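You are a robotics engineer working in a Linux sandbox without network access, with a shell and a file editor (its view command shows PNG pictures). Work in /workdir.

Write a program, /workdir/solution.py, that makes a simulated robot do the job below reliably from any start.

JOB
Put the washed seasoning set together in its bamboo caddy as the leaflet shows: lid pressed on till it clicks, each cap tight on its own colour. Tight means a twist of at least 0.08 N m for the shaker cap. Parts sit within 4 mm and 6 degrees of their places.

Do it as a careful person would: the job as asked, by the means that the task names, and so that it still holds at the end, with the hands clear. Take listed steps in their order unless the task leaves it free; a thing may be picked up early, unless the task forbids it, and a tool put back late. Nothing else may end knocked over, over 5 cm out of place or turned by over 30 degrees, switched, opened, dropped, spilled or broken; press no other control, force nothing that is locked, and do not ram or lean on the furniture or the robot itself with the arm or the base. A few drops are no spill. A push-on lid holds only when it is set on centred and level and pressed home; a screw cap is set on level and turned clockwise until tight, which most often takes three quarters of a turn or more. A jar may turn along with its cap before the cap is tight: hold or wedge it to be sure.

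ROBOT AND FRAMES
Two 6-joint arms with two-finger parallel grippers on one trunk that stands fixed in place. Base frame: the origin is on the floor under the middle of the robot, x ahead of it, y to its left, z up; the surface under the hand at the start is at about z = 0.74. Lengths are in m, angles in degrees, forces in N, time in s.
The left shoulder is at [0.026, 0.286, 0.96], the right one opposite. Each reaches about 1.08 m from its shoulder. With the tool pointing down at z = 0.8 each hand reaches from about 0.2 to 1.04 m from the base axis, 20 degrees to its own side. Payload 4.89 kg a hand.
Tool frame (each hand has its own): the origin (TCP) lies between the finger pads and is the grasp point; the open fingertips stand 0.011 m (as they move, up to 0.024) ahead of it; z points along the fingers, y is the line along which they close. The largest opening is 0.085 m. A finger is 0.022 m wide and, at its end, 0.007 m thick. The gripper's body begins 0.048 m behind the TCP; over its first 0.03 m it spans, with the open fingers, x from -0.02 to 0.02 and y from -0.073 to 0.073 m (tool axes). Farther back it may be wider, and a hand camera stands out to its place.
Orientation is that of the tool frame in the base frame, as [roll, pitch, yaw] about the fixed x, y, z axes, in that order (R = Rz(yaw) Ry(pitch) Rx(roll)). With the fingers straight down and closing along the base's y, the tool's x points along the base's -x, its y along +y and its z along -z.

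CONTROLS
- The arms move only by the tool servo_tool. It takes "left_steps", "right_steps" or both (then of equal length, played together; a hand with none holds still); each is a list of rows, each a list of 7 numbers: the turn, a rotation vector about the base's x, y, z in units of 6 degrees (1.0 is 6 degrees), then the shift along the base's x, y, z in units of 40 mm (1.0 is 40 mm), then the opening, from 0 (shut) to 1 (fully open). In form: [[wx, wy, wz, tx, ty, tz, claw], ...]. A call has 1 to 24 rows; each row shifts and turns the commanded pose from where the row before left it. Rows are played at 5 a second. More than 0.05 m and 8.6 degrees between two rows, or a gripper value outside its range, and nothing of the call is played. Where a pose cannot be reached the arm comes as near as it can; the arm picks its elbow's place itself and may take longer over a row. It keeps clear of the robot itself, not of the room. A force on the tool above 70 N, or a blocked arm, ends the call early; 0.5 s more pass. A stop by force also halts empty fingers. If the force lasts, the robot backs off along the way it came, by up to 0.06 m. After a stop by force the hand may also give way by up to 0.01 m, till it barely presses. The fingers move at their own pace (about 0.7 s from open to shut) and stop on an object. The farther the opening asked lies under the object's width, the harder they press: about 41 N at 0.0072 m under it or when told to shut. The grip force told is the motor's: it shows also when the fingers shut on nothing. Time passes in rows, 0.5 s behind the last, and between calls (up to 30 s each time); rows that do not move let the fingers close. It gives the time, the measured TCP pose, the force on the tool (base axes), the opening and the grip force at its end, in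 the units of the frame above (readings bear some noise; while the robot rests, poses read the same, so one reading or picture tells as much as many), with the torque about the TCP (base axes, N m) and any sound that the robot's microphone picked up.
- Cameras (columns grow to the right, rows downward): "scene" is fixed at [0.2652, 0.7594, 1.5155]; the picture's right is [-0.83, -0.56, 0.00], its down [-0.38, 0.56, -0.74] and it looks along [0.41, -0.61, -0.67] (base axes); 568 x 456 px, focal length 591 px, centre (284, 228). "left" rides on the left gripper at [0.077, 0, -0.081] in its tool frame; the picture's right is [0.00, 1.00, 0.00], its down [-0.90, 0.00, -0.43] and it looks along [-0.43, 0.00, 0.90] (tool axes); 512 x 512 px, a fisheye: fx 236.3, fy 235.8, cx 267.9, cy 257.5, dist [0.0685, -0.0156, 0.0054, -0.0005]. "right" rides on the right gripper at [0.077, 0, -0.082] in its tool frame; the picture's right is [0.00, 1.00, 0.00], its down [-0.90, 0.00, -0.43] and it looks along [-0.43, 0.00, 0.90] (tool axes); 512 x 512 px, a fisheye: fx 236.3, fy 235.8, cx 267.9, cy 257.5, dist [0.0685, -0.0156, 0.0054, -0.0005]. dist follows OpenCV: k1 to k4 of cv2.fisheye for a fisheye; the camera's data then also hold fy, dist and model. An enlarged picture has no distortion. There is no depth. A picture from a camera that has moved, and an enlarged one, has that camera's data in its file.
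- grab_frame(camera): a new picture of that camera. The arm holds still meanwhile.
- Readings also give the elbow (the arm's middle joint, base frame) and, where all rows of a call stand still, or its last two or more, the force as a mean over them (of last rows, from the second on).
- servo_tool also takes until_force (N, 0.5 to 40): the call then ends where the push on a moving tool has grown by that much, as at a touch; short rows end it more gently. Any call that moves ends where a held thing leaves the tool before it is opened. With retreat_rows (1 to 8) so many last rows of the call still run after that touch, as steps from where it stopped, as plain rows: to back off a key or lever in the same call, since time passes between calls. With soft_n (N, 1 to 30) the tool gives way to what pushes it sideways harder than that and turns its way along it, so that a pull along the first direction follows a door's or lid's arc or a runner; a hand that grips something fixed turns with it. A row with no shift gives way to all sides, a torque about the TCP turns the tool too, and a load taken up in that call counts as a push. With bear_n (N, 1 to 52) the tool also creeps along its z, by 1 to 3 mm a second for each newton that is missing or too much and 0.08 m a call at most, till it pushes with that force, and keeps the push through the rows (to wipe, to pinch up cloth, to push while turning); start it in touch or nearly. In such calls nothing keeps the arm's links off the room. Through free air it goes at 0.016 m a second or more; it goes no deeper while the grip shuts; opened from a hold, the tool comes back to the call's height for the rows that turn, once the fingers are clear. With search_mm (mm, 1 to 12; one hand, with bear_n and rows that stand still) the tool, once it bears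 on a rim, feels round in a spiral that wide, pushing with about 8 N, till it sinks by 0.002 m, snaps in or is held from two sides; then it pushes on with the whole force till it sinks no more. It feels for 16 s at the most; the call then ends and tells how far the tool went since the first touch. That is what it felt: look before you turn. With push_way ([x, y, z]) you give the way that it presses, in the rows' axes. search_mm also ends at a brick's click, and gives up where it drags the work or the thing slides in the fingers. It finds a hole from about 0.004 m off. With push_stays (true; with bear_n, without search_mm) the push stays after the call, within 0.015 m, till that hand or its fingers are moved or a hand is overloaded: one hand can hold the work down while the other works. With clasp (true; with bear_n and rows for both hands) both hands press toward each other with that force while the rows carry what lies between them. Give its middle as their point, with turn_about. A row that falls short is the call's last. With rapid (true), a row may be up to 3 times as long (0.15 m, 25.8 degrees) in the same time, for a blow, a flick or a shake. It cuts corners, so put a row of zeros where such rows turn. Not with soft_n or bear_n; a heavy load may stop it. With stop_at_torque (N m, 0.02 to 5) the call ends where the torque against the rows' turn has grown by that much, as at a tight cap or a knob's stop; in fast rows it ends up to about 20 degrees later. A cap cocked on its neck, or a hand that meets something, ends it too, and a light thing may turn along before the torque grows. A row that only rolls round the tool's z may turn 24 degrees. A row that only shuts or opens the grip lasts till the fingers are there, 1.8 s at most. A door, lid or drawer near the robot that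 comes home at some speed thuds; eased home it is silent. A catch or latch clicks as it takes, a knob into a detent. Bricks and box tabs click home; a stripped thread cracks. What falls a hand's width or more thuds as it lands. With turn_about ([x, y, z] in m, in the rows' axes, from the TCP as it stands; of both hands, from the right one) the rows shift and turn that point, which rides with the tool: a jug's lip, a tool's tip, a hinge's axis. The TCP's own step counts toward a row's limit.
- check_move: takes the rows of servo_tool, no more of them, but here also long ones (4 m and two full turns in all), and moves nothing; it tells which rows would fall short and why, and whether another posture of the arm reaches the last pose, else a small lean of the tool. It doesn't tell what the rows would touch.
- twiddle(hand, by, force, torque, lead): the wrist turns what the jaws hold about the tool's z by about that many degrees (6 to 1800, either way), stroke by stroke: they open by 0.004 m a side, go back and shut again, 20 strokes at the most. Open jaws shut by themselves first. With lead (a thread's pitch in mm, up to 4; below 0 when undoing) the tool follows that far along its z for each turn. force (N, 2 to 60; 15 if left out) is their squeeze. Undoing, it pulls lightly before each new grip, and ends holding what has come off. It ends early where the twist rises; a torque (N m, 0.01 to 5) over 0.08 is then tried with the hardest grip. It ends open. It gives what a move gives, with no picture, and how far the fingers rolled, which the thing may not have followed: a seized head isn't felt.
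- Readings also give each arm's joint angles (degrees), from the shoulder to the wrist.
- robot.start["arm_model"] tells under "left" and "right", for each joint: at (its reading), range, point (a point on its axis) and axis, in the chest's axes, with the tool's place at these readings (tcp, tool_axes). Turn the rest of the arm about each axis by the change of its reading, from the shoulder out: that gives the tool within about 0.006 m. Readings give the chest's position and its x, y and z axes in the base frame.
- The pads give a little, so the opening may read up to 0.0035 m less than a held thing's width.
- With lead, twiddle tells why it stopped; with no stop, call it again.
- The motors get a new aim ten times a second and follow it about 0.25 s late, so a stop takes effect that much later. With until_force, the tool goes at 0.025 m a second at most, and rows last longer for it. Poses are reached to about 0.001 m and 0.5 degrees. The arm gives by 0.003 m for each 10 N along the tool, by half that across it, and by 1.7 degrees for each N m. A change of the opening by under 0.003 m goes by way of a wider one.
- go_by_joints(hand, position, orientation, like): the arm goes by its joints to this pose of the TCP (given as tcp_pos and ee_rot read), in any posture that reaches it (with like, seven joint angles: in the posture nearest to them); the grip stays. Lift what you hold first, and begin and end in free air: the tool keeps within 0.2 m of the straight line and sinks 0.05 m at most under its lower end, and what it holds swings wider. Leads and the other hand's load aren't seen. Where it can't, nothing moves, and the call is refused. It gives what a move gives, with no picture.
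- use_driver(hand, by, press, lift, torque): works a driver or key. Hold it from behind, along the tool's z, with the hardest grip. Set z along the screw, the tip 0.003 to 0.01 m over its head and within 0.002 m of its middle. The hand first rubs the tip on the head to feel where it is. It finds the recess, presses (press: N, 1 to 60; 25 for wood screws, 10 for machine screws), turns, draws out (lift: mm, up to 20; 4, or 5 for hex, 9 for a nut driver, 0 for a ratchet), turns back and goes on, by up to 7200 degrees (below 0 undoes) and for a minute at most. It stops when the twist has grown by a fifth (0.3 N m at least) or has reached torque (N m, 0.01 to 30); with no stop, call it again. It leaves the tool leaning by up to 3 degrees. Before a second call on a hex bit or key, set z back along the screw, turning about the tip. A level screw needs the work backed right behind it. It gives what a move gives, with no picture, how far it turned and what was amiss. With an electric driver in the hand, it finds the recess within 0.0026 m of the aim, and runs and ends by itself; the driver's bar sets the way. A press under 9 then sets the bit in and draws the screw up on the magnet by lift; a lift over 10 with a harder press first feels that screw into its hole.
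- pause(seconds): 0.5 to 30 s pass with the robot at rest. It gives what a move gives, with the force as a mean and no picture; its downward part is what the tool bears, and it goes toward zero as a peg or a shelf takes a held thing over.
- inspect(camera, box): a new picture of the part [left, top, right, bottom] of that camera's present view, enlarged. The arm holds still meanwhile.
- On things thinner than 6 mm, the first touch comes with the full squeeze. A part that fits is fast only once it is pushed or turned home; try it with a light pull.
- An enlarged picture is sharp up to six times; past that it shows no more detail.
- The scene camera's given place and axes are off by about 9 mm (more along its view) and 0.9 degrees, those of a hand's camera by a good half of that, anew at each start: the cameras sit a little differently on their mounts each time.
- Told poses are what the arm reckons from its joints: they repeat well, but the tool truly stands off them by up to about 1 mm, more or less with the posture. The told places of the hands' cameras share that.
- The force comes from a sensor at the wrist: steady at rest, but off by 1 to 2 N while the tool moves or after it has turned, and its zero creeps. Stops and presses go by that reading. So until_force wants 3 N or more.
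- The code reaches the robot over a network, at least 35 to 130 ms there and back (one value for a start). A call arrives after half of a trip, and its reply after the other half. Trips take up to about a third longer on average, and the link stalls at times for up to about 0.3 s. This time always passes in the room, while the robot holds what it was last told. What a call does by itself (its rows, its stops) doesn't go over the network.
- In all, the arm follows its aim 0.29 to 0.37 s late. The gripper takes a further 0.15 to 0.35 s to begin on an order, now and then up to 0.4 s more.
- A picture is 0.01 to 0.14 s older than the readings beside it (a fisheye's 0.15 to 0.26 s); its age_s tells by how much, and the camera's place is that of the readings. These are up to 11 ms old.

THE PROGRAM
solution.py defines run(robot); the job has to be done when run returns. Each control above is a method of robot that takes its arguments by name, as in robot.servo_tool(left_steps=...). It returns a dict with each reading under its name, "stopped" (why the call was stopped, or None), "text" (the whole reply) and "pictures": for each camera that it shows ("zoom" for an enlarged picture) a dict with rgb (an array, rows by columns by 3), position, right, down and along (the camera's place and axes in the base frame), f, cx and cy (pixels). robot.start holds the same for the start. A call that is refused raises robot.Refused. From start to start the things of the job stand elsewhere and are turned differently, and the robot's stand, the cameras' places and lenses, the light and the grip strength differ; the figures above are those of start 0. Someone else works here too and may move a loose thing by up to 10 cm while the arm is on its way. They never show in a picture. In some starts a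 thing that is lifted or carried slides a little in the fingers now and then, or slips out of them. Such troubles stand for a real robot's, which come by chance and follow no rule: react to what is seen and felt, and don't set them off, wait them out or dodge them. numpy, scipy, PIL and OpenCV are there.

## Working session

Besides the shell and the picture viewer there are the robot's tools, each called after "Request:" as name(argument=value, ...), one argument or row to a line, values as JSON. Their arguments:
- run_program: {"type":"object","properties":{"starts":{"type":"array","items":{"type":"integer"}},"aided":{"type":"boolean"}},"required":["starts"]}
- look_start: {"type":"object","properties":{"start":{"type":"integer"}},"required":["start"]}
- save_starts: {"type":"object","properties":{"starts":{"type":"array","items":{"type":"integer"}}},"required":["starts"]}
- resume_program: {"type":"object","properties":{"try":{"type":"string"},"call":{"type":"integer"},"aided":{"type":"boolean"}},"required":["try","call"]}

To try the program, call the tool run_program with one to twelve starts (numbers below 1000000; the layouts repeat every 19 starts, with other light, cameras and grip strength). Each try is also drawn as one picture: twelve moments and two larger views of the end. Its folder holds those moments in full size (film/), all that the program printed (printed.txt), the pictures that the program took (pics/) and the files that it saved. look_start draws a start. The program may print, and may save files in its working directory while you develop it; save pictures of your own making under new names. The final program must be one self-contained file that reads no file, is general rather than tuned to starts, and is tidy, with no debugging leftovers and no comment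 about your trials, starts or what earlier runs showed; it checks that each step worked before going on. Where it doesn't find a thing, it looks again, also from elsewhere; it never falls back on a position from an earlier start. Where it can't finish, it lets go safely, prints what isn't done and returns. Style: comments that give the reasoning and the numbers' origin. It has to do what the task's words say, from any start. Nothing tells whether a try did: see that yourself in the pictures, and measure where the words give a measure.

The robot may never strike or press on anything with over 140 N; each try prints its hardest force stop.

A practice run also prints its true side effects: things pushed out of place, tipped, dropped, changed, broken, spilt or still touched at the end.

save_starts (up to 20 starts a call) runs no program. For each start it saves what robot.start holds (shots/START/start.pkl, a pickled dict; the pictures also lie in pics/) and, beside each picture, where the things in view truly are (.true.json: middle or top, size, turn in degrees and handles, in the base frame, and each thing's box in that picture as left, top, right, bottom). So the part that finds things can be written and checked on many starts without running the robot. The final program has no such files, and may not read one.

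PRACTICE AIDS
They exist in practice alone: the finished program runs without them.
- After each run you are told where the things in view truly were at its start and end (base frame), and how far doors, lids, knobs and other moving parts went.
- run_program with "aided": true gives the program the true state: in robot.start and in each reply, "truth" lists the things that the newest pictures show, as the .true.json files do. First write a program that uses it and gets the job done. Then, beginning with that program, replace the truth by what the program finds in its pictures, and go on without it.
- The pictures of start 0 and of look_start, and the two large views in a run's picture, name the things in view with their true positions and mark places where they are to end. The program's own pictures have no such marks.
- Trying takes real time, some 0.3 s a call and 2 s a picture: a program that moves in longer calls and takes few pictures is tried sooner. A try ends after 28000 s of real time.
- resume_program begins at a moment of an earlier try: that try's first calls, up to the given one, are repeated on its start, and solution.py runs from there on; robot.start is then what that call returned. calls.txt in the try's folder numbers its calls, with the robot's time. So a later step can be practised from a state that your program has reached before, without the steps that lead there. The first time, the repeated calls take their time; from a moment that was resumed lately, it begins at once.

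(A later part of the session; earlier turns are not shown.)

```bash
cd /workdir && cat src/c_parts.py src/g_plan.py
```

```text
# ---------------------------------------------------------------- the set and the hand
# Sizes are in mm, measured on the parts. Each part's frame lies in the middle of its foot, z up.

TABLE = 0.74
TUB_POCKET = -36.4       # along the caddy's x, which points from the tub to the shakers
SHAKER_POCKETS = 85.6
POCKET_FLOOR = 8.0
CUP_BAR = 1.8            # a cup's cross bar lies this far off its middle
# The leaflet's view from above has the tub on the left, green in front and red at the back.
POCKET_OF = {"green": -64.0, "yellow": 0.0, "red": 64.0}


def caddy_shape():
    width, depth, top, split = 238.9, 195.9, 23.5, 50.0
    skins = [[oblong(width - 2, depth - 2, 0, 0), oblong(width - 1, depth - 1, 0, 0),
              oblong(width, depth, 0, top), oblong(width - 1, depth - 1, 0, top)]]
    # The top is cut into one field for each pocket. The pockets' floors lie in shadow and are left out.
    fields = [(oblong(width / 2 + split, depth, 0, top, (split - width / 2) / 2), 142.8, TUB_POCKET, 0.0)]
    for y in POCKET_OF.values():
        border = oblong(width / 2 - split, depth / 3, 0, top, (split + width / 2) / 2, np.sign(y) * depth / 3)
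        fields.append((border, 44.0, SHAKER_POCKETS, y))
    for border, size, x, y in fields:
        skins.append([border, square(size, 0, top, x, y), square(size, 0, POCKET_FLOOR, x, y)])
    return Shape(skins, spacing=3)


def tub_shape():
    boss = closed(square(21.2, 1.5, 4.4), square(21.2, 1.5, 9), square(19.2, 0.5, 10))
    wall = tube(square(140.4, 15.9, 4), square(140.4, 15.9, 71.8), square(135.2, 13.3, 71.8), square(134.6, 13, 3.3))
    floor = closed(square(138.4, 15, 0), square(140.4, 15.9, 4))
    # The white boss is the one strong feature, so it gets as many points as the faint walls.
    return Shape([boss], [wall, floor], spacing=0.6, clear_spacing=7)


def well_shape():
    return Shape([tube(square(29.5, 4.2, 0), square(29.5, 4.2, 46), square(25.2, 1.5, 46),
                       square(23.6, 0.7, 45.2), square(23.6, 0.7, 0))], spacing=1.5)


def cup_shape():
    def ring(inset, z):
        """The notch for the well is at -x, -y, the round corner opposite."""
        half, notch = 32.55 - inset, inset - 17.45
        corner = square(2 * half, 12.7 - inset, z)[:5]
        return np.r_[corner, [[-half, half, z], [-half, notch, z], [notch, notch, z],
                              [notch, -half, z], [half, -half, z]]]

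    bar = closed(oblong(62, 3, 0, 28, y=CUP_BAR), oblong(62, 3, 0, 48, y=CUP_BAR))
    return Shape([closed(ring(1, 0), ring(0, 3), ring(0, 49.8), ring(2.3, 49.8), ring(2.3, 2)), bar])


def dipper_shape():
    bowl = closed(circle(20, 0), circle(20, 14), circle(14, 14), circle(14, 2))
    handle = closed(oblong(3.2, 9.7, 0, 10, 6.45), oblong(3.2, 9.7, 0, 59.8, 6.45))
    return Shape([bowl, handle], spacing=1.2)


def frame_shape():
    return Shape([tube(square(133, 12.5, 0), square(134, 13, 6), square(144.4, 18, 6), square(144.4, 18, 9),
                       square(142.4, 17, 10), square(124.5, 8.2, 10), square(124.5, 8.2, 0))], spacing=3)


def lid_shape():
    knob = closed(circle(28, 10.5), circle(28, 31), circle(24, 33))
    plate = closed(square(140.1, 15.7, 7), square(140.1, 15.7, 10))
    skirt = tube(square(120.5, 8.5, 0), square(123, 8.7, 2.5), square(123, 8.7, 7.2),
                 square(117.2, 6, 7.2), square(117.2, 6, 0))
    return Shape([knob], [plate, skirt], spacing=1.2, clear_spacing=6)


def shaker_shape():
    neck = closed(circle(29.9, 67.7), circle(29.9, 79.4), circle(26.9, 80.9))
    glass = closed(square(39.5, 5, 0), square(42, 5.5, 3), square(42, 5.5, 62.4), square(33, 5.5, 67.7))
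    marks = []
    # A label with a white band on each of the four sides.
    for side, (low, high) in itertools.product((0, 90, 180, 270), ((21.2, 53.2), (30.7, 43.7))):
        corners = [[21.15, -15.1, low], [21.15, 15.1, low], [21.15, 15.1, high], [21.15, -15.1, high]]
        marks.append(carry(turn("z", side), corners))
    return Shape([neck, glass], marks=marks)


def cap_shape():
    profile = (30.7, 13), (30.7, 0), (37.3, 0), (37.1, 15.9), (35.1, 16.9)
    return Shape([closed(*(circle(width, z, corners=60) for width, z in profile))])


def leaflet_shape():
    return Shape([closed(oblong(4, 430, 0, 0), oblong(4, 430, 0, 306))], spacing=6)


PAD_HALF_WIDTH = 11.0
FULLY_OPEN = 85.0
LINK_RADIUS = 0.06       # m, with the housings of the wrist's joints
DOWN = turn("y", 180)


def fingertip(opening):
    """How far the tips stand ahead of the TCP (mm): each finger swings on a 57.5 mm link."""
    return np.sqrt(57.5 ** 2 - (opening / 2 - 5.5) ** 2) - 33.2


def hand_skins(opening):
    """The gripper at this opening (mm), as slabs along the tool's x."""
    def slab(outline, front, back, side=1):
        outline = cv2.convexHull(np.float32(outline) * np.float32([side, 1]))[:, 0]
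        return closed(*(np.c_[np.full(len(outline), x), outline] for x in (back, front)))

    def link(*joints):
        return np.concatenate([circle(14.5, 0, y, z, corners=8)[:, :2] for y, z in joints])

    y, z = opening / 2, fingertip(opening)
    swing = np.radians(40 - 6.8) - np.arcsin((y - 5.5) / 57.5)
    crank = 30.6 + 31.7 * np.cos(swing), -83.5 + 31.7 * np.sin(swing)
    knuckle, heel = (y + 7.7, z - 44.5), (y + 25.7, z - 51)
    finger = [([(y, z), (y + 7.5, z), (y + 7.5, z - 38), (y, z - 38)], PAD_HALF_WIDTH + 0.3),
              ([(y + 7, z - 3), (y + 12, z - 4), (y + 15, z - 15), (y + 15, z - 45), (y + 7, z - 45)], 7.5),
              (link(knuckle, heel), 14), (link(knuckle, (13.2, -77.5)), 19), (link(heel, crank), 19)]
    skins = [slab(outline, half, -half, side) for outline, half in finger for side in (1, -1)]
    return skins + [slab([(-20, -62), (20, -62), (42, -80), (42, -100), (-42, -100), (-42, -80)], 24, -24)]


@functools.lru_cache(maxsize=None)
def hand_shape(opening):
    return Shape(hand_skins(opening), spacing=5)


@functools.lru_cache(maxsize=None)
def hand_points(opening):
    """Points all over the gripper, its camera and the wrist, for clearance checks."""
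    camera = [square(36, 8, z, 82) for z in (-76, -94, -112)]
    cable_box = [square(30, 5, z, -42) for z in (-85, -125)]
    wrist = [circle(84, z, corners=16) for z in range(-100, -301, -25)]
    return np.r_[hand_shape(opening).points, np.concatenate(camera + cable_box + wrist) * MM]


@dataclass(frozen=True)
class Grip:
    """A way to pinch an upright part from above (mm and degrees, in the part's frame)."""
    width: float
    low: float              # the fingers reach down to here ...
    top: float              # ... on faces that end here
    gap: float              # room at each pad while the fingers are open
    every: int              # the grip repeats round the part at this angle
    x: float = 0.0          # the spot between the pads
    y: float = 0.0
    yaw: float = 0.0        # at 0 the fingers close along the part's y
    leans: tuple = (-45, 45)    # about the closing line, which keeps the pads flat on the faces
    cost: float = 0.0       # how much less it is liked, in degrees of lean
    seating: bool = True    # False: only good enough to set the part down elsewhere on the table
    righting: bool = False  # True: meant for a part that has fallen over
    ends: bool = False      # True: the pads lie on the part's foot and top

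    @property
    def depth(self):
        """How far the part can slide down before it is out of the fingers (m)."""
        return (self.top - self.low) * MM


def side_grip(width, low, top, every):
    """A pinch from outside that also works on a part that lies on its side or on its head."""
    return Grip(width, low, top, 5, every, leans=(-150, 150), seating=False, righting=True)


def end_grip(height, low, top):
    """A pinch on both ends of a lying part; `low` and `top` count from its axis."""
    return Grip(height, low, top, min(5, (FULLY_OPEN - height) / 2), 5, cost=20, seating=False, righting=True, ends=True)


@dataclass(frozen=True)
class Patch:
    """Seen from above, a thing shows this colour between two radii at about this height (mm)."""
    colour: str             # None: the colour of the single part
    inner: float
    outer: float
    height: float


@dataclass(frozen=True, eq=False)
class Kind:
    """What things of one sort have in common."""
    shape: Shape
    blocks: tuple           # room taken: (width, depth, corner radius, height, wall or None) in mm
    period: int             # it looks the same after this turn; 0 if it is round
    patch: Patch = None
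    grips: tuple = ()
    paint: tuple = ()       # spots that tell its colour: poses whose z points out of the surface

    @property
    def height(self):
        return max(block[3] for block in self.blocks) * MM

    def hull(self):
        return np.concatenate([oblong(w, d, r, z) for w, d, r, h, _ in self.blocks for z in (0, h)]) * MM

    def radius(self):
        return length(self.hull[:, :2]).max()

    @property
    def size(self):
        """The radius of a ball round its middle that holds it."""
        return np.hypot(self.radius, self.height / 2)

    def middle(self, pose):
        return carry(pose, [0, 0, self.height / 2])

    def lowest(self, pose):
        return carry(pose, self.shape.points)[:, 2].min()

    def alike(self, pose):
        """All poses in which it looks the same as in this one."""
        return [pose @ turn("z", yaw) for yaw in range(0, 360, self.period or 15)]

    def nearest_alike(self, pose, wanted):
        """Of the poses in which it looks the same, the one that is turned most like `wanted`."""
        yaw = yaw_of(inverse(pose) @ wanted)
        return pose @ turn("z", yaw - wrapped(yaw, self.period) if self.period else yaw)

    def gap(self, pose, other):
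        """How far its corners have to go from one pose to look as in the other."""
        return length(carry(self.nearest_alike(pose, other), self.hull) - carry(other, self.hull)).max()


LABEL_SPOTS = tuple(turn("z", side) @ shift(21.15 * MM, y * MM, z * MM) @ turn("y", 90)
                    for side in (0, 90, 180, 270) for y in (-10, -5, 0, 5, 10) for z in (26, 48.5))
CAP_SPOTS = tuple(turn("z", side) @ shift(x * MM, 0, z * MM) @ turn("y", slant)
                  for side in range(0, 360, 30) for x, z, slant in ((10, 16.9, 0), (18.6, 8, 90), (17, 0, 180)))

CADDY = Kind(caddy_shape(), ((239, 196, 0, 24, None),), 360, Patch("bamboo", 0, 110, 24))
LEAFLET = Kind(leaflet_shape(), ((4, 430, 0, 306, None),), 360, Patch("white", 0, 150, 130))
TUB = Kind(tub_shape(), ((140.4, 140.4, 16, 72, 2.7),), 90, Patch("white", 0, 11, 10),
           (Grip(2.7, 44, 72, 7, 90, y=68.8, leans=(-30, 30)),))
WELL = Kind(well_shape(), ((29.5, 29.5, 4, 46, None),), 90, Patch("orange", 0, 19, 25),
            (Grip(29.5, 29, 46, 5, 90), end_grip(46, -2, 14), side_grip(29.5, 18, 46, 90)))
CUP = Kind(cup_shape(), ((65, 65, 0, 50, None),), 360, Patch("white", 0, 38, 30),
           (Grip(3, 32, 48, 4, 360, y=CUP_BAR, leans=(-35, 35)),
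            Grip(2.3, 33, 50, 4, 180, y=31.4, leans=(-15, 15), cost=8),
            Grip(65, 28, 50, 5, 90, cost=4), end_grip(50, 20, 32), side_grip(65, 20, 50, 90)))
DIPPER = Kind(dipper_shape(), ((20, 20, 10, 60, None),), 360, Patch("lime", 0, 11, 12),
              (Grip(3.2, 48.5, 60, 5, 360, x=6.45, yaw=90, leans=(-15, 15)),
               Grip(3.2, 36, 56, 5, 360, x=6.45, yaw=90, leans=(-45, 20)),
               Grip(3.2, 36, 56, 5, 360, x=6.45, yaw=90, leans=(25, 45), seating=False),    # the fingers hide it
               Grip(9.7, 36, 56, 5, 360, x=6.45, cost=8), side_grip(20, 1.5, 14, 5)))
FRAME = Kind(frame_shape(), ((144.4, 144.4, 18, 10, 10),), 90, Patch("orange", 63, 82, 8),
             (Grip(10, 1.5, 10, 4, 90, y=67.2, leans=(-20, 20)),))
LID = Kind(lid_shape(), ((140, 140, 16, 10, None), (28, 28, 14, 33, None)), 90, Patch("orange", 0, 15, 26),
           (Grip(28, 13, 31, 7, 15, leans=(-35, 35)),))
SHAKER = Kind(shaker_shape(), ((42, 42, 5, 66, None), (30, 30, 15, 81, None)), 90, Patch("white", 0, 15, 78),
              (Grip(42, 45, 62, 4.5, 90), Grip(30, 68.5, 80, 5, 15, leans=(-30, 30), cost=12),
               end_grip(81, -8, 13), side_grip(42, 32, 62, 90)), LABEL_SPOTS)
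CAP = Kind(cap_shape(), ((37, 37, 18.5, 17, None),), 0, Patch(None, 0, 19, 12),
           (Grip(37, 4, 16, 5, 15, leans=(-40, 40)), end_grip(17, 0, 18), side_grip(37, 2, 16, 15)), CAP_SPOTS)


@dataclass(eq=False)
class Thing:
    name: str
    kind: Kind
    base: object = None         # the thing that it sits in or on in the finished set
    seats: tuple = ()           # its right poses in that thing's frame
    depth: float = 0.0          # how far above its seat it can first touch anything (m)
    proud: float = 0.0          # how far above its seat it rests until it is pressed or screwed home (m)
    colour: str = None
    pose: np.ndarray = None     # where it was last seen
    found: bool = False         # False while it has to be looked for
    seated: bool = False
    mishaps: tuple = ()         # the hand's poses on it with which something went wrong

    @property
    def hull(self):
        return carry(self.pose, self.kind.hull)

    @property
    def colours(self):
        return [colour for colour in (self.colour, self.kind.patch.colour) if colour]

    @property
    def level(self):
        """Whether it is known to stand level, so that its height and slant need not be seen."""
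        return self.seated or tilt_of(self.pose) < 0.01

    def distance(self, points):
        """From each point to the room that the thing takes; negative inside it."""
        local = carry(inverse(self.pose), points) / MM
        nearest = np.inf
        for width, depth, corner, height, wall in self.kind.blocks:
            beyond = np.abs(local[..., :2]) - [width / 2 - corner, depth / 2 - corner]
            aside = length(np.maximum(beyond, 0)) + np.minimum(beyond.max(axis=-1), 0) - corner
            if wall:
                aside = np.abs(aside + wall / 2) - wall / 2
            above = np.abs(local[..., 2] - height / 2) - height / 2
            outside = np.hypot(np.maximum(aside, 0), np.maximum(above, 0))
            nearest = np.minimum(nearest, outside + np.minimum(np.maximum(aside, above), 0))
        return nearest * MM

    @property
    def home(self):
        """Its place in the finished set."""
        return self.base.home @ self.seats[0] if self.base else self.pose

    def mark_seated(self):
        """Its frame is turned like its base's, so that the seats on it lie as in the leaflet."""
        self.pose, self.seated = self.kind.nearest_alike(self.pose, self.base.pose), True

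    def rests_at(self, goal, high=0.0, aside=3 * MM):
        """Whether it is at that pose, or up to `high` above it, by a stricter rule than the job's 4 mm and 6 degrees."""
        off = inverse(goal) @ self.kind.nearest_alike(self.pose, goal)
        return (length(off[:2, 3]) < aside and -3 * MM < off[2, 3] < high + 3 * MM
                and tilt_of(off) < 3 and abs(yaw_of(off)) < 5)


def leaflet_steps(caddy):
    """The parts in the leaflet's order, with their seats."""
    def at(x, y, z):
        return (shift(x * MM, y * MM, z * MM),)

    tub = Thing("tub", TUB, caddy, at(TUB_POCKET, 0, POCKET_FLOOR), 16 * MM)
    well = Thing("dipper well", WELL, tub, at(0, 0, 4), 68 * MM)
    # 33.6 mm shares out the 5 mm that two cups leave in the tub between its walls and the middle.
    corners = tuple(turn("z", yaw) @ at(33.6, 33.6, 4.3)[0] for yaw in (0, 90, 180, 270))
    cups = [Thing("corner cup", CUP, tub, corners, 68 * MM) for _ in corners]
    # The well is an open tube, so the dipper stands on the tub's boss, its handle toward the shakers.
    dipper = Thing("dipper", DIPPER, well, at(0, 0, 6), 44 * MM)
    frame = Thing("seal frame", FRAME, tub, at(0, 0, 66), 6 * MM)
    lid = Thing("lid", LID, frame, at(0, 0, 3.3), 7 * MM, proud=2 * MM)
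    shakers = [Thing(f"{colour} shaker", SHAKER, caddy, at(SHAKER_POCKETS, y, POCKET_FLOOR), 16 * MM, colour=colour)
               for colour, y in POCKET_OF.items()]
    caps = [Thing(f"{shaker.colour} cap", CAP, shaker, at(0, 0, 68.7), 12 * MM, proud=4 * MM, colour=shaker.colour)
            for shaker in shakers]
    return [tub, well, *cups, dipper, frame, lid, *shakers, *caps]


# ---------------------------------------------------------------- planning

@dataclass(eq=False)
class Grasp:
    grip: Grip
    lean: int
    tool: np.ndarray    # in the part's frame

    @property
    def opened(self):
        return round(self.grip.width + 2 * self.grip.gap)


@dataclass(eq=False)
class Transfer:
    cost: float
    thing: Thing
    arm: Arm
    grasp: Grasp
    goal: np.ndarray            # the part's pose at the end
    seat: np.ndarray = None     # the same in its base's frame; None where it is only set on the table

    @property
    def arrived(self):
        return self.thing.rests_at(self.goal, 3 * MM if self.seat is None else self.thing.proud)


def tip_poses(grip):
    """Each lean of a grip with the pose of the fingertips, in the part's frame."""
    sides = (0, 180) if grip.x or grip.y or grip.ends else (0,)
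    for around, side in itertools.product(range(0, 360, grip.every), sides):
        if grip.ends:
            yield 90, upright(0, 0, grip.width / 2 * MM, around) @ turn("x", 90) @ upright(0, 0, grip.low * MM, side) @ DOWN
            continue
        for lean in range(grip.leans[0], grip.leans[1] + 1, 5):
            slant = np.radians(abs(lean))
            height = grip.low + PAD_HALF_WIDTH * np.sin(slant)
            if grip.righting:
                # The tips reach past the part's middle as far as the table and the fingers' links allow.
                past = min(0.4 * grip.width - PAD_HALF_WIDTH * abs(np.cos(slant)), 36 - grip.width / 2)
            else:
                past = (grip.top - height) / 2 * np.tan(slant)
            spot = turn("z", around) @ upright(grip.x * MM, grip.y * MM, height * MM, grip.yaw + side)
            yield lean, spot @ shift(-np.sign(lean) * past * MM) @ turn("y", lean) @ DOWN


@functools.lru_cache(maxsize=None)
def grasps_of(kind, righting):
    return [Grasp(grip, lean, tips @ shift(z=-fingertip(grip.width) * MM))
            for grip in kind.grips if grip.righting == righting for lean, tips in tip_poses(grip)]


def lean_cost(tools):
    """Leaning lengthens the reach but uses less of the pads. One way it also lowers the camera.

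    Beyond 57 degrees the wrist would be on the table.
    """
    lean, slope = np.degrees([np.arccos(np.clip(-tools[..., 2, 2], -1, 1)), np.abs(tools[..., 2, 1])])
    return np.where(lean < 57, lean * np.where(tools[..., 2, 0] < -0.01, 1.3, 1.0) + slope, np.inf)


def clearance(points, things, radius=0.0):
    """The least distance from balls round the points to the things, up to 30 mm."""
    least = 0.03 + radius
    for thing in things:
        near = points[length(points - thing.kind.middle(thing.pose)) < thing.kind.size + least]
        if len(near):
            least = min(least, thing.distance(near).min())
    return least - radius


def crowding(arm, tool, opening, things):
    """A cost for the hand at this pose: none with 8 mm of room all round, endless under 1 mm."""
    points, links = carry(tool, hand_points(opening)), arm.links(tool)
    bulk = points[hand_points(opening)[:, 2] < -0.02]
    room = min(clearance(points, things), bulk[:, 2].min() - TABLE,
               clearance(links, things, LINK_RADIUS), links[:, 2].min() - LINK_RADIUS - TABLE) / MM
    return np.inf if room < 1 or points[:, 2].min() < TABLE + MM else 0.7 * max(0.0, 8 - room) ** 2


STROKE_STEP = 7.5       # degrees in a row; the limit is 8.6
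THREAD = 540            # degrees from setting a cap on to the end of its thread


def stroke(arm, tool, opening, centre, step, others):
    """The poses through which a hand can swing on about a cap's plumb line."""
    poses = np.array([swung(tool, centre, angle) for angle in np.arange(step, 360 * np.sign(step), step)])
    poses = poses[:np.argmin(arm.reaches(poses, 2 * MM))]
    return list(itertools.takewhile(lambda pose: crowding(arm, pose, opening, others) < 25, poses))


def screwing_cost(arm, tool, opening, centre, others):
    """Five for each stroke. A leaning hand swings on a cone, of which the arm reaches only a part."""
    ahead, back = (STROKE_STEP * len(stroke(arm, tool, opening, centre, step, others))
                   for step in (-STROKE_STEP, STROKE_STEP))
    return 5 * (THREAD - ahead) / (ahead + back) if ahead >= 45 else np.inf


def best_transfer(arms, grasps, thing, start, goals, others, seating, limit=np.inf):
    """The cheapest way for one hand to bring a part to one of the goals, or None. No start: it is in the hand."""
    grasps = [grasp for grasp in grasps if grasp.grip.seating or not seating]
    if start is not None:
        # A part that is turned over about the line of closing needs that line about level.
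        grasps = [grasp for grasp in grasps if (start @ grasp.tool)[2, 2] < -0.5
                  and (not grasp.grip.righting or abs((start @ grasp.tool)[2, 1]) < 0.4)]
    if not grasps or not goals:
        return None
    tools = np.array([grasp.tool for grasp in grasps])
    puts = np.array(goals)[:, None] @ tools
    takes = puts if start is None else start @ tools
    dislikes = np.maximum(lean_cost(puts), lean_cost(takes)) + [grasp.grip.cost for grasp in grasps]
    for mishap in thing.mishaps:
        dislikes += 20 * (length(tools[:, :3, 3] - mishap[:3, 3]) < 0.015) * (np.abs(tools[:, :3, 1] @ mishap[:3, 1]) > 0.9)
    options = []
    for arm in arms:
        # The part must be able to go straight up and down; 3 mm are kept for what a closer look may change.
        spare = 0 if start is None else 3 * MM
        able = arm.reaches(puts, spare) & arm.reaches(shift(z=thing.depth * seating + 0.012) @ puts, spare)
        if start is not None:
            able &= arm.reaches(takes, spare) & arm.reaches(shift(z=0.05) @ takes)
        roll = arm.posture(puts)[1]
        costs = dislikes + (abs(roll) + abs(arm.posture(takes)[1] - roll)) / 60
        options += [(costs[i, k], arm, i, k) for i, k in zip(*np.nonzero(able & (costs < limit)))]
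    best, at_start, at_goal = None, {}, {}
    for cost, arm, i, k in sorted(options, key=lambda option: option[0]):
        if cost >= limit:
            break
        opened = grasps[k].opened
        if (arm, k) not in at_start:
            at_start[arm, k] = 0 if start is None else crowding(arm, takes[k], opened, others)
        cost += at_start[arm, k]
        if cost >= limit:
            continue
        key = arm, opened, (puts[i, k].round(4) + 0.0).tobytes()
        if key not in at_goal:
            at_goal[key] = crowding(arm, puts[i, k], opened, others)
            if seating and thing.kind is CAP:
                at_goal[key] += screwing_cost(arm, puts[i, k], opened, goals[i][:3, 3], others)
        cost += at_goal[key]
        if cost < limit:
            best, limit = Transfer(cost, thing, arm, grasps[k], goals[i]), cost
    return best


def resting_places(arms, thing, others, area, lying=False):
    """Some free places on the table for a part on its way, each as poses with a cost; the best first.

    `area` is a polygon that is known to be table. A place should leave 40 mm for the fingers
    and lie where both hands reach it upright.
    """
    kind, attitudes, radius = thing.kind, [np.eye(4)], thing.kind.radius
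    if lying:
        grip, radius = kind.grips[-1], kind.size
        underside = grip.every * round(np.degrees(np.arctan2(-thing.pose[2, 1], -thing.pose[2, 0])) / grip.every)
        # A part that stands on its head can be laid on any side.
        attitudes = [shift(z=grip.width / 2 * MM) @ turn("y", 90) @ upright(0, 0, -kind.height / 2, -side)
                     for side in (range(0, 360, 90) if tilt_of(thing.pose) > 135 else [underside])]
    low, high = area.min(axis=0), area.max(axis=0)
    grid = itertools.product(np.arange(low[0], high[0], 0.015), np.arange(low[1], high[1], 0.015))
    spots = np.array([(x, y, TABLE + 5 * MM) for x, y in grid if cv2.pointPolygonTest(area, (x, y), False) >= 0])
    room = np.full(len(spots), 1.0)
    for other in others:
        room = np.minimum(room, other.distance(spots) - radius)
        if other.kind in (FRAME, TUB):
            room[length(spots - other.pose[:3, 3]) < other.kind.radius] = 0
    spots = spots[:, :2]
    farthest = np.max([length(spots - arm.base[:2]) for arm in arms], axis=0)
    costs = 600 * np.maximum(0, 0.04 - room) + 100 * np.maximum(0, farthest - 0.86)
    costs += 10 * (length(spots - thing.base.pose[:2, 3]) + length(spots - thing.pose[:2, 3]))
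    costs[room < 0.012] = np.inf
    for _ in range(8):
        k = np.argmin(costs)
        if costs[k] < np.inf:
            yield [upright(*spots[k], TABLE, yaw) @ each for each in attitudes for yaw in range(0, 360, 30)], costs[k]
        costs[length(spots - spots[k]) < 0.06] = np.inf


def free_seats(arms, thing, others):
    """Where a part may go. Far seats come first, while their neighbours leave room for any grip."""
    seats = [thing.base.pose @ seat for seat in thing.seats]
    seats = [seat for seat in seats if not any(other.seated and other.kind is thing.kind
                                               and apart(other.pose, seat) < 0.02 for other in others)]
    far = [seat for seat in seats if all(arm.posture(shift(z=0.14) @ seat @ DOWN)[0] < 0 for arm in arms)]
    return [pose for seat in far or seats for pose in thing.kind.alike(seat)]


def plan(arms, thing, seats, others, area, fallen, begun=None):
    """The next transfer for a part: to one of its seats, or first to a place from where that goes better.

    A part that has fallen over is stood up on the table instead, or first laid down so that this
    can be done. If the part is in a hand already, `begun` is the transfer that it was taken for.
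    """
    if begun:
        first_leg = functools.partial(best_transfer, [begun.arm], [begun.grasp], thing, None)
    else:
        first_leg = functools.partial(best_transfer, arms, grasps_of(thing.kind, fallen), thing, thing.pose)
    goals = [pose for poses, _ in resting_places(arms, thing, others, area) for pose in poses] if fallen else seats
    best, limit = first_leg(goals, others, not fallen), np.inf
    if best:
        best.seat = None if fallen else inverse(thing.base.pose) @ best.goal
        # Setting a part down on the way is worth it only if it saves 25 degrees of lean or the like.
        limit = 0 if begun or best.arrived else best.cost - 25
    for poses, dislike in resting_places(arms, thing, others, area, fallen) if limit > 0 else ():
        # Poses in which it looks the same are one start for the second leg.
        unlike = len(poses) if fallen else max(1, thing.kind.period // 30)
        for k in range(unlike):
            first = dislike < limit and first_leg(poses[k::unlike], others, False, limit - dislike)
            if not first:
                continue
            cost = dislike + first.cost
            if goals:
                grasps = grasps_of(thing.kind, fallen)
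                second = best_transfer(arms, grasps, thing, first.goal, goals, others, not fallen, limit - cost)
                cost += second.cost if second else np.inf
            if cost < limit:
                best, limit = first, cost
    return best


DRAG = Grip(0, 0, 0, 0, 360, seating=False)


def plan_drag(arms, thing, others, area):
    """For a part that no grip gets at: shut fingertips on its top slide it to where there is more room or reach."""
    points, middle = carry(thing.pose, thing.kind.shape.points), thing.kind.middle(thing.pose)
    plumb = np.linspace(middle + thing.kind.size * UP, middle, 40)
    top = plumb[np.argmax(thing.distance(plumb) < MM)]
    grasps = [Grasp(DRAG, lean, inverse(thing.pose) @ upright(*top, yaw) @ turn("y", lean) @ shift(z=fingertip(0) * MM) @ DOWN)
              for yaw in range(0, 360, 30) for lean in range(-45, 46, 15)]
    centre = area.mean(axis=0)

    def rooms(move):
        return np.array([clearance(points + move, [other]) for other in others])

    def worth(move):
        spot = (middle + move)[:2]
        too_far = max(0.0, min(length(spot - arm.base[:2]) for arm in arms) - 0.8)
        astray = max(0.0, -cv2.pointPolygonTest(area, tuple(spot), True))
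        return rooms(move).sum() - 0.3 * too_far - astray - 0.05 * length(spot - centre)

    moves = [toward(way, far) for way in range(0, 360, 20) for far in (0.015, 0.03, 0.05)]
    for move in sorted(moves, key=worth, reverse=True):
        if worth(move) < worth(0) + 3 * MM:
            break
        if all(np.all(rooms(share * move) > np.minimum(rooms(0), 5 * MM) - MM) for share in (0.3, 0.6, 1)):
            transfer = best_transfer(arms, grasps, thing, thing.pose, [shift(*move) @ thing.pose], others, False)
            if transfer:
                return transfer
    return None
```

```bash
cd /workdir && cat src/h_scene.py
```

```text
# ---------------------------------------------------------------- knowing where things are

# Shares of a thing's edges in a close view. Some other thing shows up to 0.6 of them.
EXACT = 0.8         # the usual least for the right pose; one that is 2 mm off shows less
SURE = 0.7          # enough to know it anywhere
FOUND = 0.55        # enough to know it where it is expected
CLOSE_UP = 0.095    # of a large thing, a close view takes in only so much round the spot that matters
LOOKOUT = 0.31      # the hand's height over the table for a wide view; it clears the leaflet's top
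# Where the camera goes (x, y). The first four show the whole table, the others show it from elsewhere.
LOOKOUTS = [(0.78, y) for y in (0.15, 0.45, -0.15, -0.45)]
LOOKOUTS += [(x, y) for x in (0.62, 0.9) for y in (0.6, 0.3, 0.0, -0.3, -0.6)]


class Scene:
    """The arms and the things on the table: finds the things and moves the hands clear of them."""

    def __init__(self, robot):
        readings = dict(robot.start)
        self.arms = [Arm(robot, side, readings) for side in HANDS]
        self.caddy, self.leaflet = Thing("caddy", CADDY), Thing("leaflet", LEAFLET)
        self.parts = leaflet_steps(self.caddy)
        self.things = [self.caddy, self.leaflet, *self.parts]
        self.area = None        # the table between the parts' first places, where one may be set down
        self.carried = None     # the transfer under way while a hand holds a part
        self.looks = collections.Counter()      # how often a lost part has been sought from a lookout

    def others(self, *left_out):
        return [thing for thing in self.things if thing.found and thing not in left_out]

    def load_of(self, arm):
        return self.carried.thing if self.carried and self.carried.arm is arm else None

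    def travel(self, arm, goal):
        for other in self.arms:
            if other is not arm:
                self.park(other)
        self.fly(arm, goal)

    def park(self, arm):
        """Takes a hand to its own end of the table, unless it is out of the way already."""
        if arm.sign * arm.aim[1, 3] < 0.45:
            self.fly(arm, shift(0.68, 0.52 * arm.sign, TABLE + 0.2) @ DOWN)

    def fly(self, arm, goal):
        """Straight up, across above all parts, and straight down to the goal."""
        load = self.load_of(arm)
        points = np.r_[hand_points(round(max(arm.opening, 0))), hand_points(round(arm.claw))]
        if load:
            # The load stays clear even if it slides to the very tips.
            grasp = self.carried.grasp
            sagged = shift(z=0.008 - grasp.grip.depth) @ arm.aim @ inverse(grasp.tool)
            points = np.r_[points, carry(inverse(arm.aim) @ sagged, load.kind.hull)]
        floor = max([TABLE + SHAKER.height] + [part.hull[:, 2].max() for part in self.others(load, self.leaflet)]) + 0.015

        def aloft(pose):
            return shift(z=max(0.0, floor - carry(pose, points)[:, 2].min())) @ pose

        def room(poses):
            return min(clearance(carry(pose, points), self.others(self.caddy, *self.parts)) for pose in poses)

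        up, over = aloft(arm.aim), aloft(goal)
        routes = [self.byway(up, over), [up, over]] if load else [[up, over]]
        # Where the hand or its load would swing too near the leaflet, the way bends toward the robot.
        routes += [[up, shift(-back) @ up, shift(-back) @ over, over] for back in (0.05, 0.1, 0.15, 0.2)]
        for stops in routes:
            across = [aloft(pose) for a, b in itertools.pairwise(stops) if a is not b for pose in arm.line(a, b)]
            if room(across) > 0.7 * room([up, over]):
                break
        arm.play(arm.line(arm.aim, up, 0.03) + across + arm.line(over, goal, 0.03))
        arm.settle()
        if load:
            load.pose = arm.pose @ inverse(self.carried.grasp.tool)

    def byway(self, start, end):
        """A route of up to three legs that takes the load round other things rather than over them.

        A part that falls on the bare table stays there. One that falls on another may upset it, or roll away.
        """
        load, arm = self.carried.thing, self.carried.arm
        middle = load.kind.middle(inverse(self.carried.grasp.tool))
        # The other arm's side is entered no farther than need be.
        innermost = min(arm.sign * start[1, 3], arm.sign * end[1, 3], -0.1)

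        def stops_round(pose):
            poses = [shift(*toward(way, far)) @ pose for way in range(0, 360, 45) for far in (0.07, 0.14)]
            return [pose] + [each for each in poses if arm.reaches(each) and arm.sign * each[1, 3] > innermost - MM
                             and cv2.pointPolygonTest(self.area, tuple(carry(each, middle)[:2]), False) > 0]

        routes = list(itertools.product([start], stops_round(start), stops_round(end), [end]))
        corners = (np.array(routes) @ [*middle, 1])[..., :3] * [1, 1, 0] + (TABLE + 5 * MM) * UP
        track = np.linspace(corners[:, :-1], corners[:, 1:], 25)
        crossed = np.any([other.distance(track) < load.kind.radius + 0.01 for other in self.others(load)], axis=0)
        costs = np.sum(length(np.diff(corners, axis=1)) * (1 + 6 * crossed.mean(axis=0)), axis=1)
        note("byway", (corners[np.argmin(costs), :, :2]).round(2).tolist(), costs[0].round(2), costs.min().round(2))  #dev
        return routes[np.argmin(costs)]

    def look_down(self, x, y):
        """Takes a free hand's camera over that spot, the fingers toward the middle, and returns the arm."""
        arm = min(self.arms, key=lambda arm: (self.load_of(arm) is not None, -arm.sign * y))
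        if self.caddy.found and not arm.calibrated:
            self.calibrate(arm)
        arm.claw = FULLY_OPEN
        self.travel(arm, upright(x, y, TABLE + LOOKOUT, -90 * arm.sign) @ DOWN @ shift(-arm.mount[0, 3]))
        return arm

    def find_missing(self):
        """Looks for the caddy, then for the leaflet and the parts, from as many places as it takes."""
        self.survey([self.caddy])
        if not self.leaflet.found:
            self.find_leaflet()
        if self.area is None:
            self.survey(self.parts)
            self.area = cv2.convexHull(np.float32([part.pose[:2, 3] for part in self.parts]))[:, 0]
        for part in self.parts:
            # The nearest places first; when a part is lost again, others take their turn.
            lookouts = sorted(LOOKOUTS, key=lambda spot: length(spot - part.pose[:2, 3]) + 0.1 * self.looks[part, spot])
            while not part.found:
                if not lookouts:
                    raise GiveUp(f"the {part.name} is nowhere to be seen")
                self.looks[part, lookouts[0]] += 1
                self.recover(self.look_down(*lookouts.pop(0)), part)

    def survey(self, group):
        """Finds things that stand on the table.

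        If one stays missing, it may show poorly or have been taken for another. Then all are
        sought afresh, less strictly and from other places first.
        """
        for least, lookouts in ((SURE, LOOKOUTS), (0.62, LOOKOUTS[::-1])):
            for lookout in lookouts:
                if missing := [thing for thing in group if not thing.found]:
                    self.discover(self.look_down(*lookout), missing, least)
            missing = [thing for thing in group if not thing.found]
            if not missing:
                return
            for thing in group:
                thing.found = False
        raise GiveUp(f"the {missing[0].name} is nowhere to be seen")

    def discover(self, arm, missing, least):
        """Picks likely places from a wide view, and makes sure of each in an enlarged one."""
        wide = arm.look()
        gains = colour_gains(wide)
        show("wide", self.caddy, wide, np.eye(4), 0)  #dev
        for sought in {(thing.kind, thing.colours[-1]): thing for thing in missing}.values():
            kind = sought.kind
            for guess in candidates(wide, gains, sought, self.others()):
                if all(thing.found for thing in missing if thing.kind is kind):
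                    break
                view = arm.look(carry(guess, kind.hull))
                covers = view.in_front(kind, guess, self.others())
                pose, share = way_of_search(kind)(view, kind, guess, 4 * MM, 180 if kind is DIPPER else 6, FROM_AFAR, covers)
                left = [thing for thing in missing if thing.kind is kind and not thing.found]
                colour = colour_of(view, gains, kind, pose, covers) if kind.paint and len(left) > 1 else left[0].colour
                show("seek", sought, view, pose, share)  #dev
                thing = next((thing for thing in left if thing.colour == colour), None)
                taken = any(other.distance(carry(pose, [0, 0, 8 * MM])) < 0 for other in self.others())
                if thing and share > least and not taken and Outline(view, kind.shape, pose, covers).share_seen > 0.7:
                    self.place(thing, upright(*pose[:2, 3], TABLE, yaw_of(pose)))

    def recover(self, arm, thing):
        """Looks for a lost part from two places. It may have fallen, so it may lie in any attitude and on anything."""
        kind, known, wide = thing.kind, self.others(), arm.look()
        gains = colour_gains(wide)
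        show("wide", self.caddy, wide, np.eye(4), 0)  #dev
        spots = likely_spots(wide, gains, thing, known)
        margin = (2 * kind.size + 0.01) * np.r_[np.eye(3), -np.eye(3)]
        firsts = [arm.look(spot + margin) for spot in spots]
        if spots:
            self.travel(arm, shift(-0.13 if wide.eye[0] > 0.7 else 0.13) @ arm.aim)
        for spot, first in zip(spots, firsts):
            views = [first, arm.look(spot + margin)]
            pose, share = best_tumbled(views, kind, tumbled_candidates(first, gains, thing, spot), known)
            for view in views: show("seek", thing, view, shift(*spot) if pose is None else pose, share)  #dev
            # The real thing shows 0.7 of its edges or more, a wrong pose 0.6; a cap's plain outline 0.15 more.
            if share < (0.8 if kind is CAP else 0.65):
                continue
            if kind.paint and thing.colour not in (colour_of(view, gains, kind, pose, known) for view in views):
                continue
            if kind is WELL and tilt_of(pose) > 90:
                pose = pose @ END_OVER_END      # from afar its ends look alike
            fits = [(pose, share - 0.07)]
            for height in (TABLE, thing.home[2, 3], thing.home[2, 3] + thing.proud):
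                level = upright(*kind.middle(pose)[:2], height, yaw_of(pose))
                if kind.gap(pose, level) < 8 * MM:
                    level, share = fit(views, kind.shape, level, STANDING, covers=known)
                    fits.append((upright(*level[:2, 3], height, yaw_of(level)), share))
            self.place(thing, best_of(fits)[0])
            note("RECOVERED", thing.name, kind.middle(thing.pose).round(3), round(tilt_of(thing.pose), 1))  #dev
            return

    def assembly(self):
        return [self.caddy, *(part for part in self.parts if part.seated)]

    def place(self, thing, pose):
        """Notes where a thing is. The caddy and what sits in it go together."""
        gap = thing.kind.lowest(pose) - TABLE
        if gap < 3 * MM:
            pose = shift(z=-gap) @ pose
        if thing in self.assembly() and thing.pose is not None:
            # A part can turn a little in its seat, so only the caddy tells how they all have turned.
            change = pose @ inverse(thing.pose) if thing is self.caddy else shift(*(pose - thing.pose)[:3, 3])
            for each in self.assembly():
                each.pose, each.found = change @ each.pose, True
        thing.pose, thing.found = pose, True

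    def lose(self, thing):
        """Marks a thing that isn't where it was, so that it is looked for."""
        for each in self.assembly() if thing is self.caddy else [thing]:
            each.found = False
        thing.seated = False
        raise Trouble(f"the {thing.name} is not where it was")

    def find_leaflet(self):
        """The leaflet's board faces the robot from behind the caddy, leaning back by 30 degrees."""
        arm = self.arms[0]
        if not arm.calibrated:
            self.calibrate(arm)
        x, y = self.caddy.pose[:2, 3]
        for aside in (0, 0.2, -0.2):
            self.travel(arm, shift(x - 0.05, y + aside, TABLE + LOOKOUT) @ turn("y", -35) @ DOWN)
            view = arm.look()
            pose, share = search(view, LEAFLET, shift(x + 0.25, y + aside, TABLE) @ turn("y", 30), 0.14, 25, FROM_AFAR)
            show("leaf", self.leaflet, view, pose, share)  #dev
            # Its printed grid lets a wrong pose show up to 0.7 of the edges.
            if share > 0.75:
                return self.place(self.leaflet, pose)
        raise GiveUp("the leaflet is nowhere to be seen")

    def calibrate(self, arm):
        """Finds the camera's true place on the hand from eight views of the caddy.

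        Rolling the hand on the spot shows the camera's offset; doing so at two heights shows its slant.
        """
        poses, cameras, seen, caddy = [], [], [], self.caddy.pose
        arm.claw = FULLY_OPEN
        for back, height, rolls in ((0.0, 0.135, (-135, -45, 45, 135)), (0.14, 0.33, (135, 45, -45, -135))):
            spot = arm.drawn_in(shift(*self.caddy.pose[:2, 3] + [-back, back * arm.sign], TABLE + height) @ DOWN)
            for roll in rolls:
                self.travel(arm, swung(spot, spot[:3, 3], roll + arm.posture(spot)[2]))
                view = arm.look(carry(caddy, CADDY.hull))
                covers = view.in_front(CADDY, caddy, self.others(self.caddy))
                caddy, share = search_in_depth(view, CADDY, caddy, 0.04, 4, FROM_AFAR, covers)
                show("cal", self.caddy, view, caddy, share)  #dev
                if share < FOUND:
                    self.lose(self.caddy)
                poses.append(arm.pose)
                cameras.append(camera_pose(view.lens))
                seen.append((share, cameras[-1], inverse(view.pose) @ caddy))
        arm.match_readings(poses, cameras)
        # A right fit shows 0.9 of the edges. Up to two poorer ones are left out.
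        least = min(EXACT, sorted(share for share, _, _ in seen)[2])
        sightings = [(camera @ inverse(arm.told_mount), pose) for share, camera, pose in seen if share >= least]
        mount, self.caddy.pose, miss = true_mount(arm.told_mount, sightings)
        note("mount", arm.side, _d(arm.told_mount, mount), round(miss / MM, 2), (arm.told_mount[:3, 3] / MM).round(2), _d(np.eye(4), nudged(np.eye(4), arm.bias)))  #dev
        # Sightings agree to 1 mm unless the caddy was moved meanwhile.
        if miss > 2 * MM:
            self.lose(self.caddy)
        arm.mount, arm.calibrated = mount, True

    def measure(self, arm, thing, give, about=None, least=FOUND):
        """A close look at a thing, or at its part round a point. Returns the pose seen, or None."""
        points = carry(thing.pose, thing.kind.shape.points)
        view = arm.look(points if about is None else points[length(points - about) < CLOSE_UP])
        covers = view.in_front(thing.kind, thing.pose, self.others(thing))
        pose, share = fit([view], thing.kind.shape, thing.pose, give, 4 * MM, covers)
        if share < EXACT and thing.seated:
            pose, share = best_of([(pose, share), fit_hemmed_in(view, thing, covers)])
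        if share < EXACT:
            farther = search(view, thing.kind, thing.pose, 0.015, 15, give, covers)
            pose, share = farther if farther[1] > share + 0.1 else (pose, share)
        if thing.kind is WELL and not thing.seated and share > least and view.scale_at(pose[:3, 3]) > 5 / MM:
            pose = true_ends(view, pose)
        show("meas", thing, view, pose, share)  #dev
        return thing.kind.nearest_alike(pose, thing.pose) if share > least else None

    def track(self, arm, thing, about):
        """Tells whether a resting thing is about where it was, and notes its pose.

        Little shows of the tub once it is filled, so a part that sits in it may stand in for it.
        """
        witnesses = [thing, *(part for part in self.assembly() if thing.seated and part.base is thing)]
        for least, each in itertools.product((EXACT, FOUND), witnesses):
            pose = self.measure(arm, each, STANDING if each.level else ASKEW, about, least)
            if pose is not None and (not each.seated or each.rests_at(pose, aside=4 * MM)):
                # A poor fit may have taken one face of a thin wall for the other; then the caddy tells more.
                if least < EXACT and each.kind is TUB and each.seated and self.track(arm, self.caddy, None):
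                    return True
                if each.level and tilt_of(pose) < 90:
                    pose = nudged(each.pose, change_between(each.pose, pose) * [1, 1, 0, 0, 0, 1])
                self.place(each, pose)
                return True
        return False

    def confirm(self, arm, thing, about=None):
        """Brings a resting thing's pose up to date, or has it looked for."""
        if self.track(arm, thing, about):
            return
        if thing.seated:
            # Either the caddy has been moved with all that is in it, or the part has left its seat.
            self.confirm(arm, self.caddy)
            if self.track(arm, thing, about):
                return
        self.lose(thing)

    def check_around(self, arm, spot, left_out):
        """Makes sure that the loose things near a spot have not been moved, as far as they show."""
        view = arm.look()
        for thing in self.others(self.leaflet, *left_out):
            if not thing.seated and thing.distance(spot) < 0.15:
                covers = view.in_front(thing.kind, thing.pose, self.others(thing))
                if Outline(view, thing.kind.shape, thing.pose, covers).share_seen > 0.6:
                    pose, share = fit([view], thing.kind.shape, thing.pose, STANDING, 4 * MM, covers)
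                    if share < 0.55: show("near", thing, view, pose, share)  #dev
                    if share < 0.35:
                        self.lose(thing)
```

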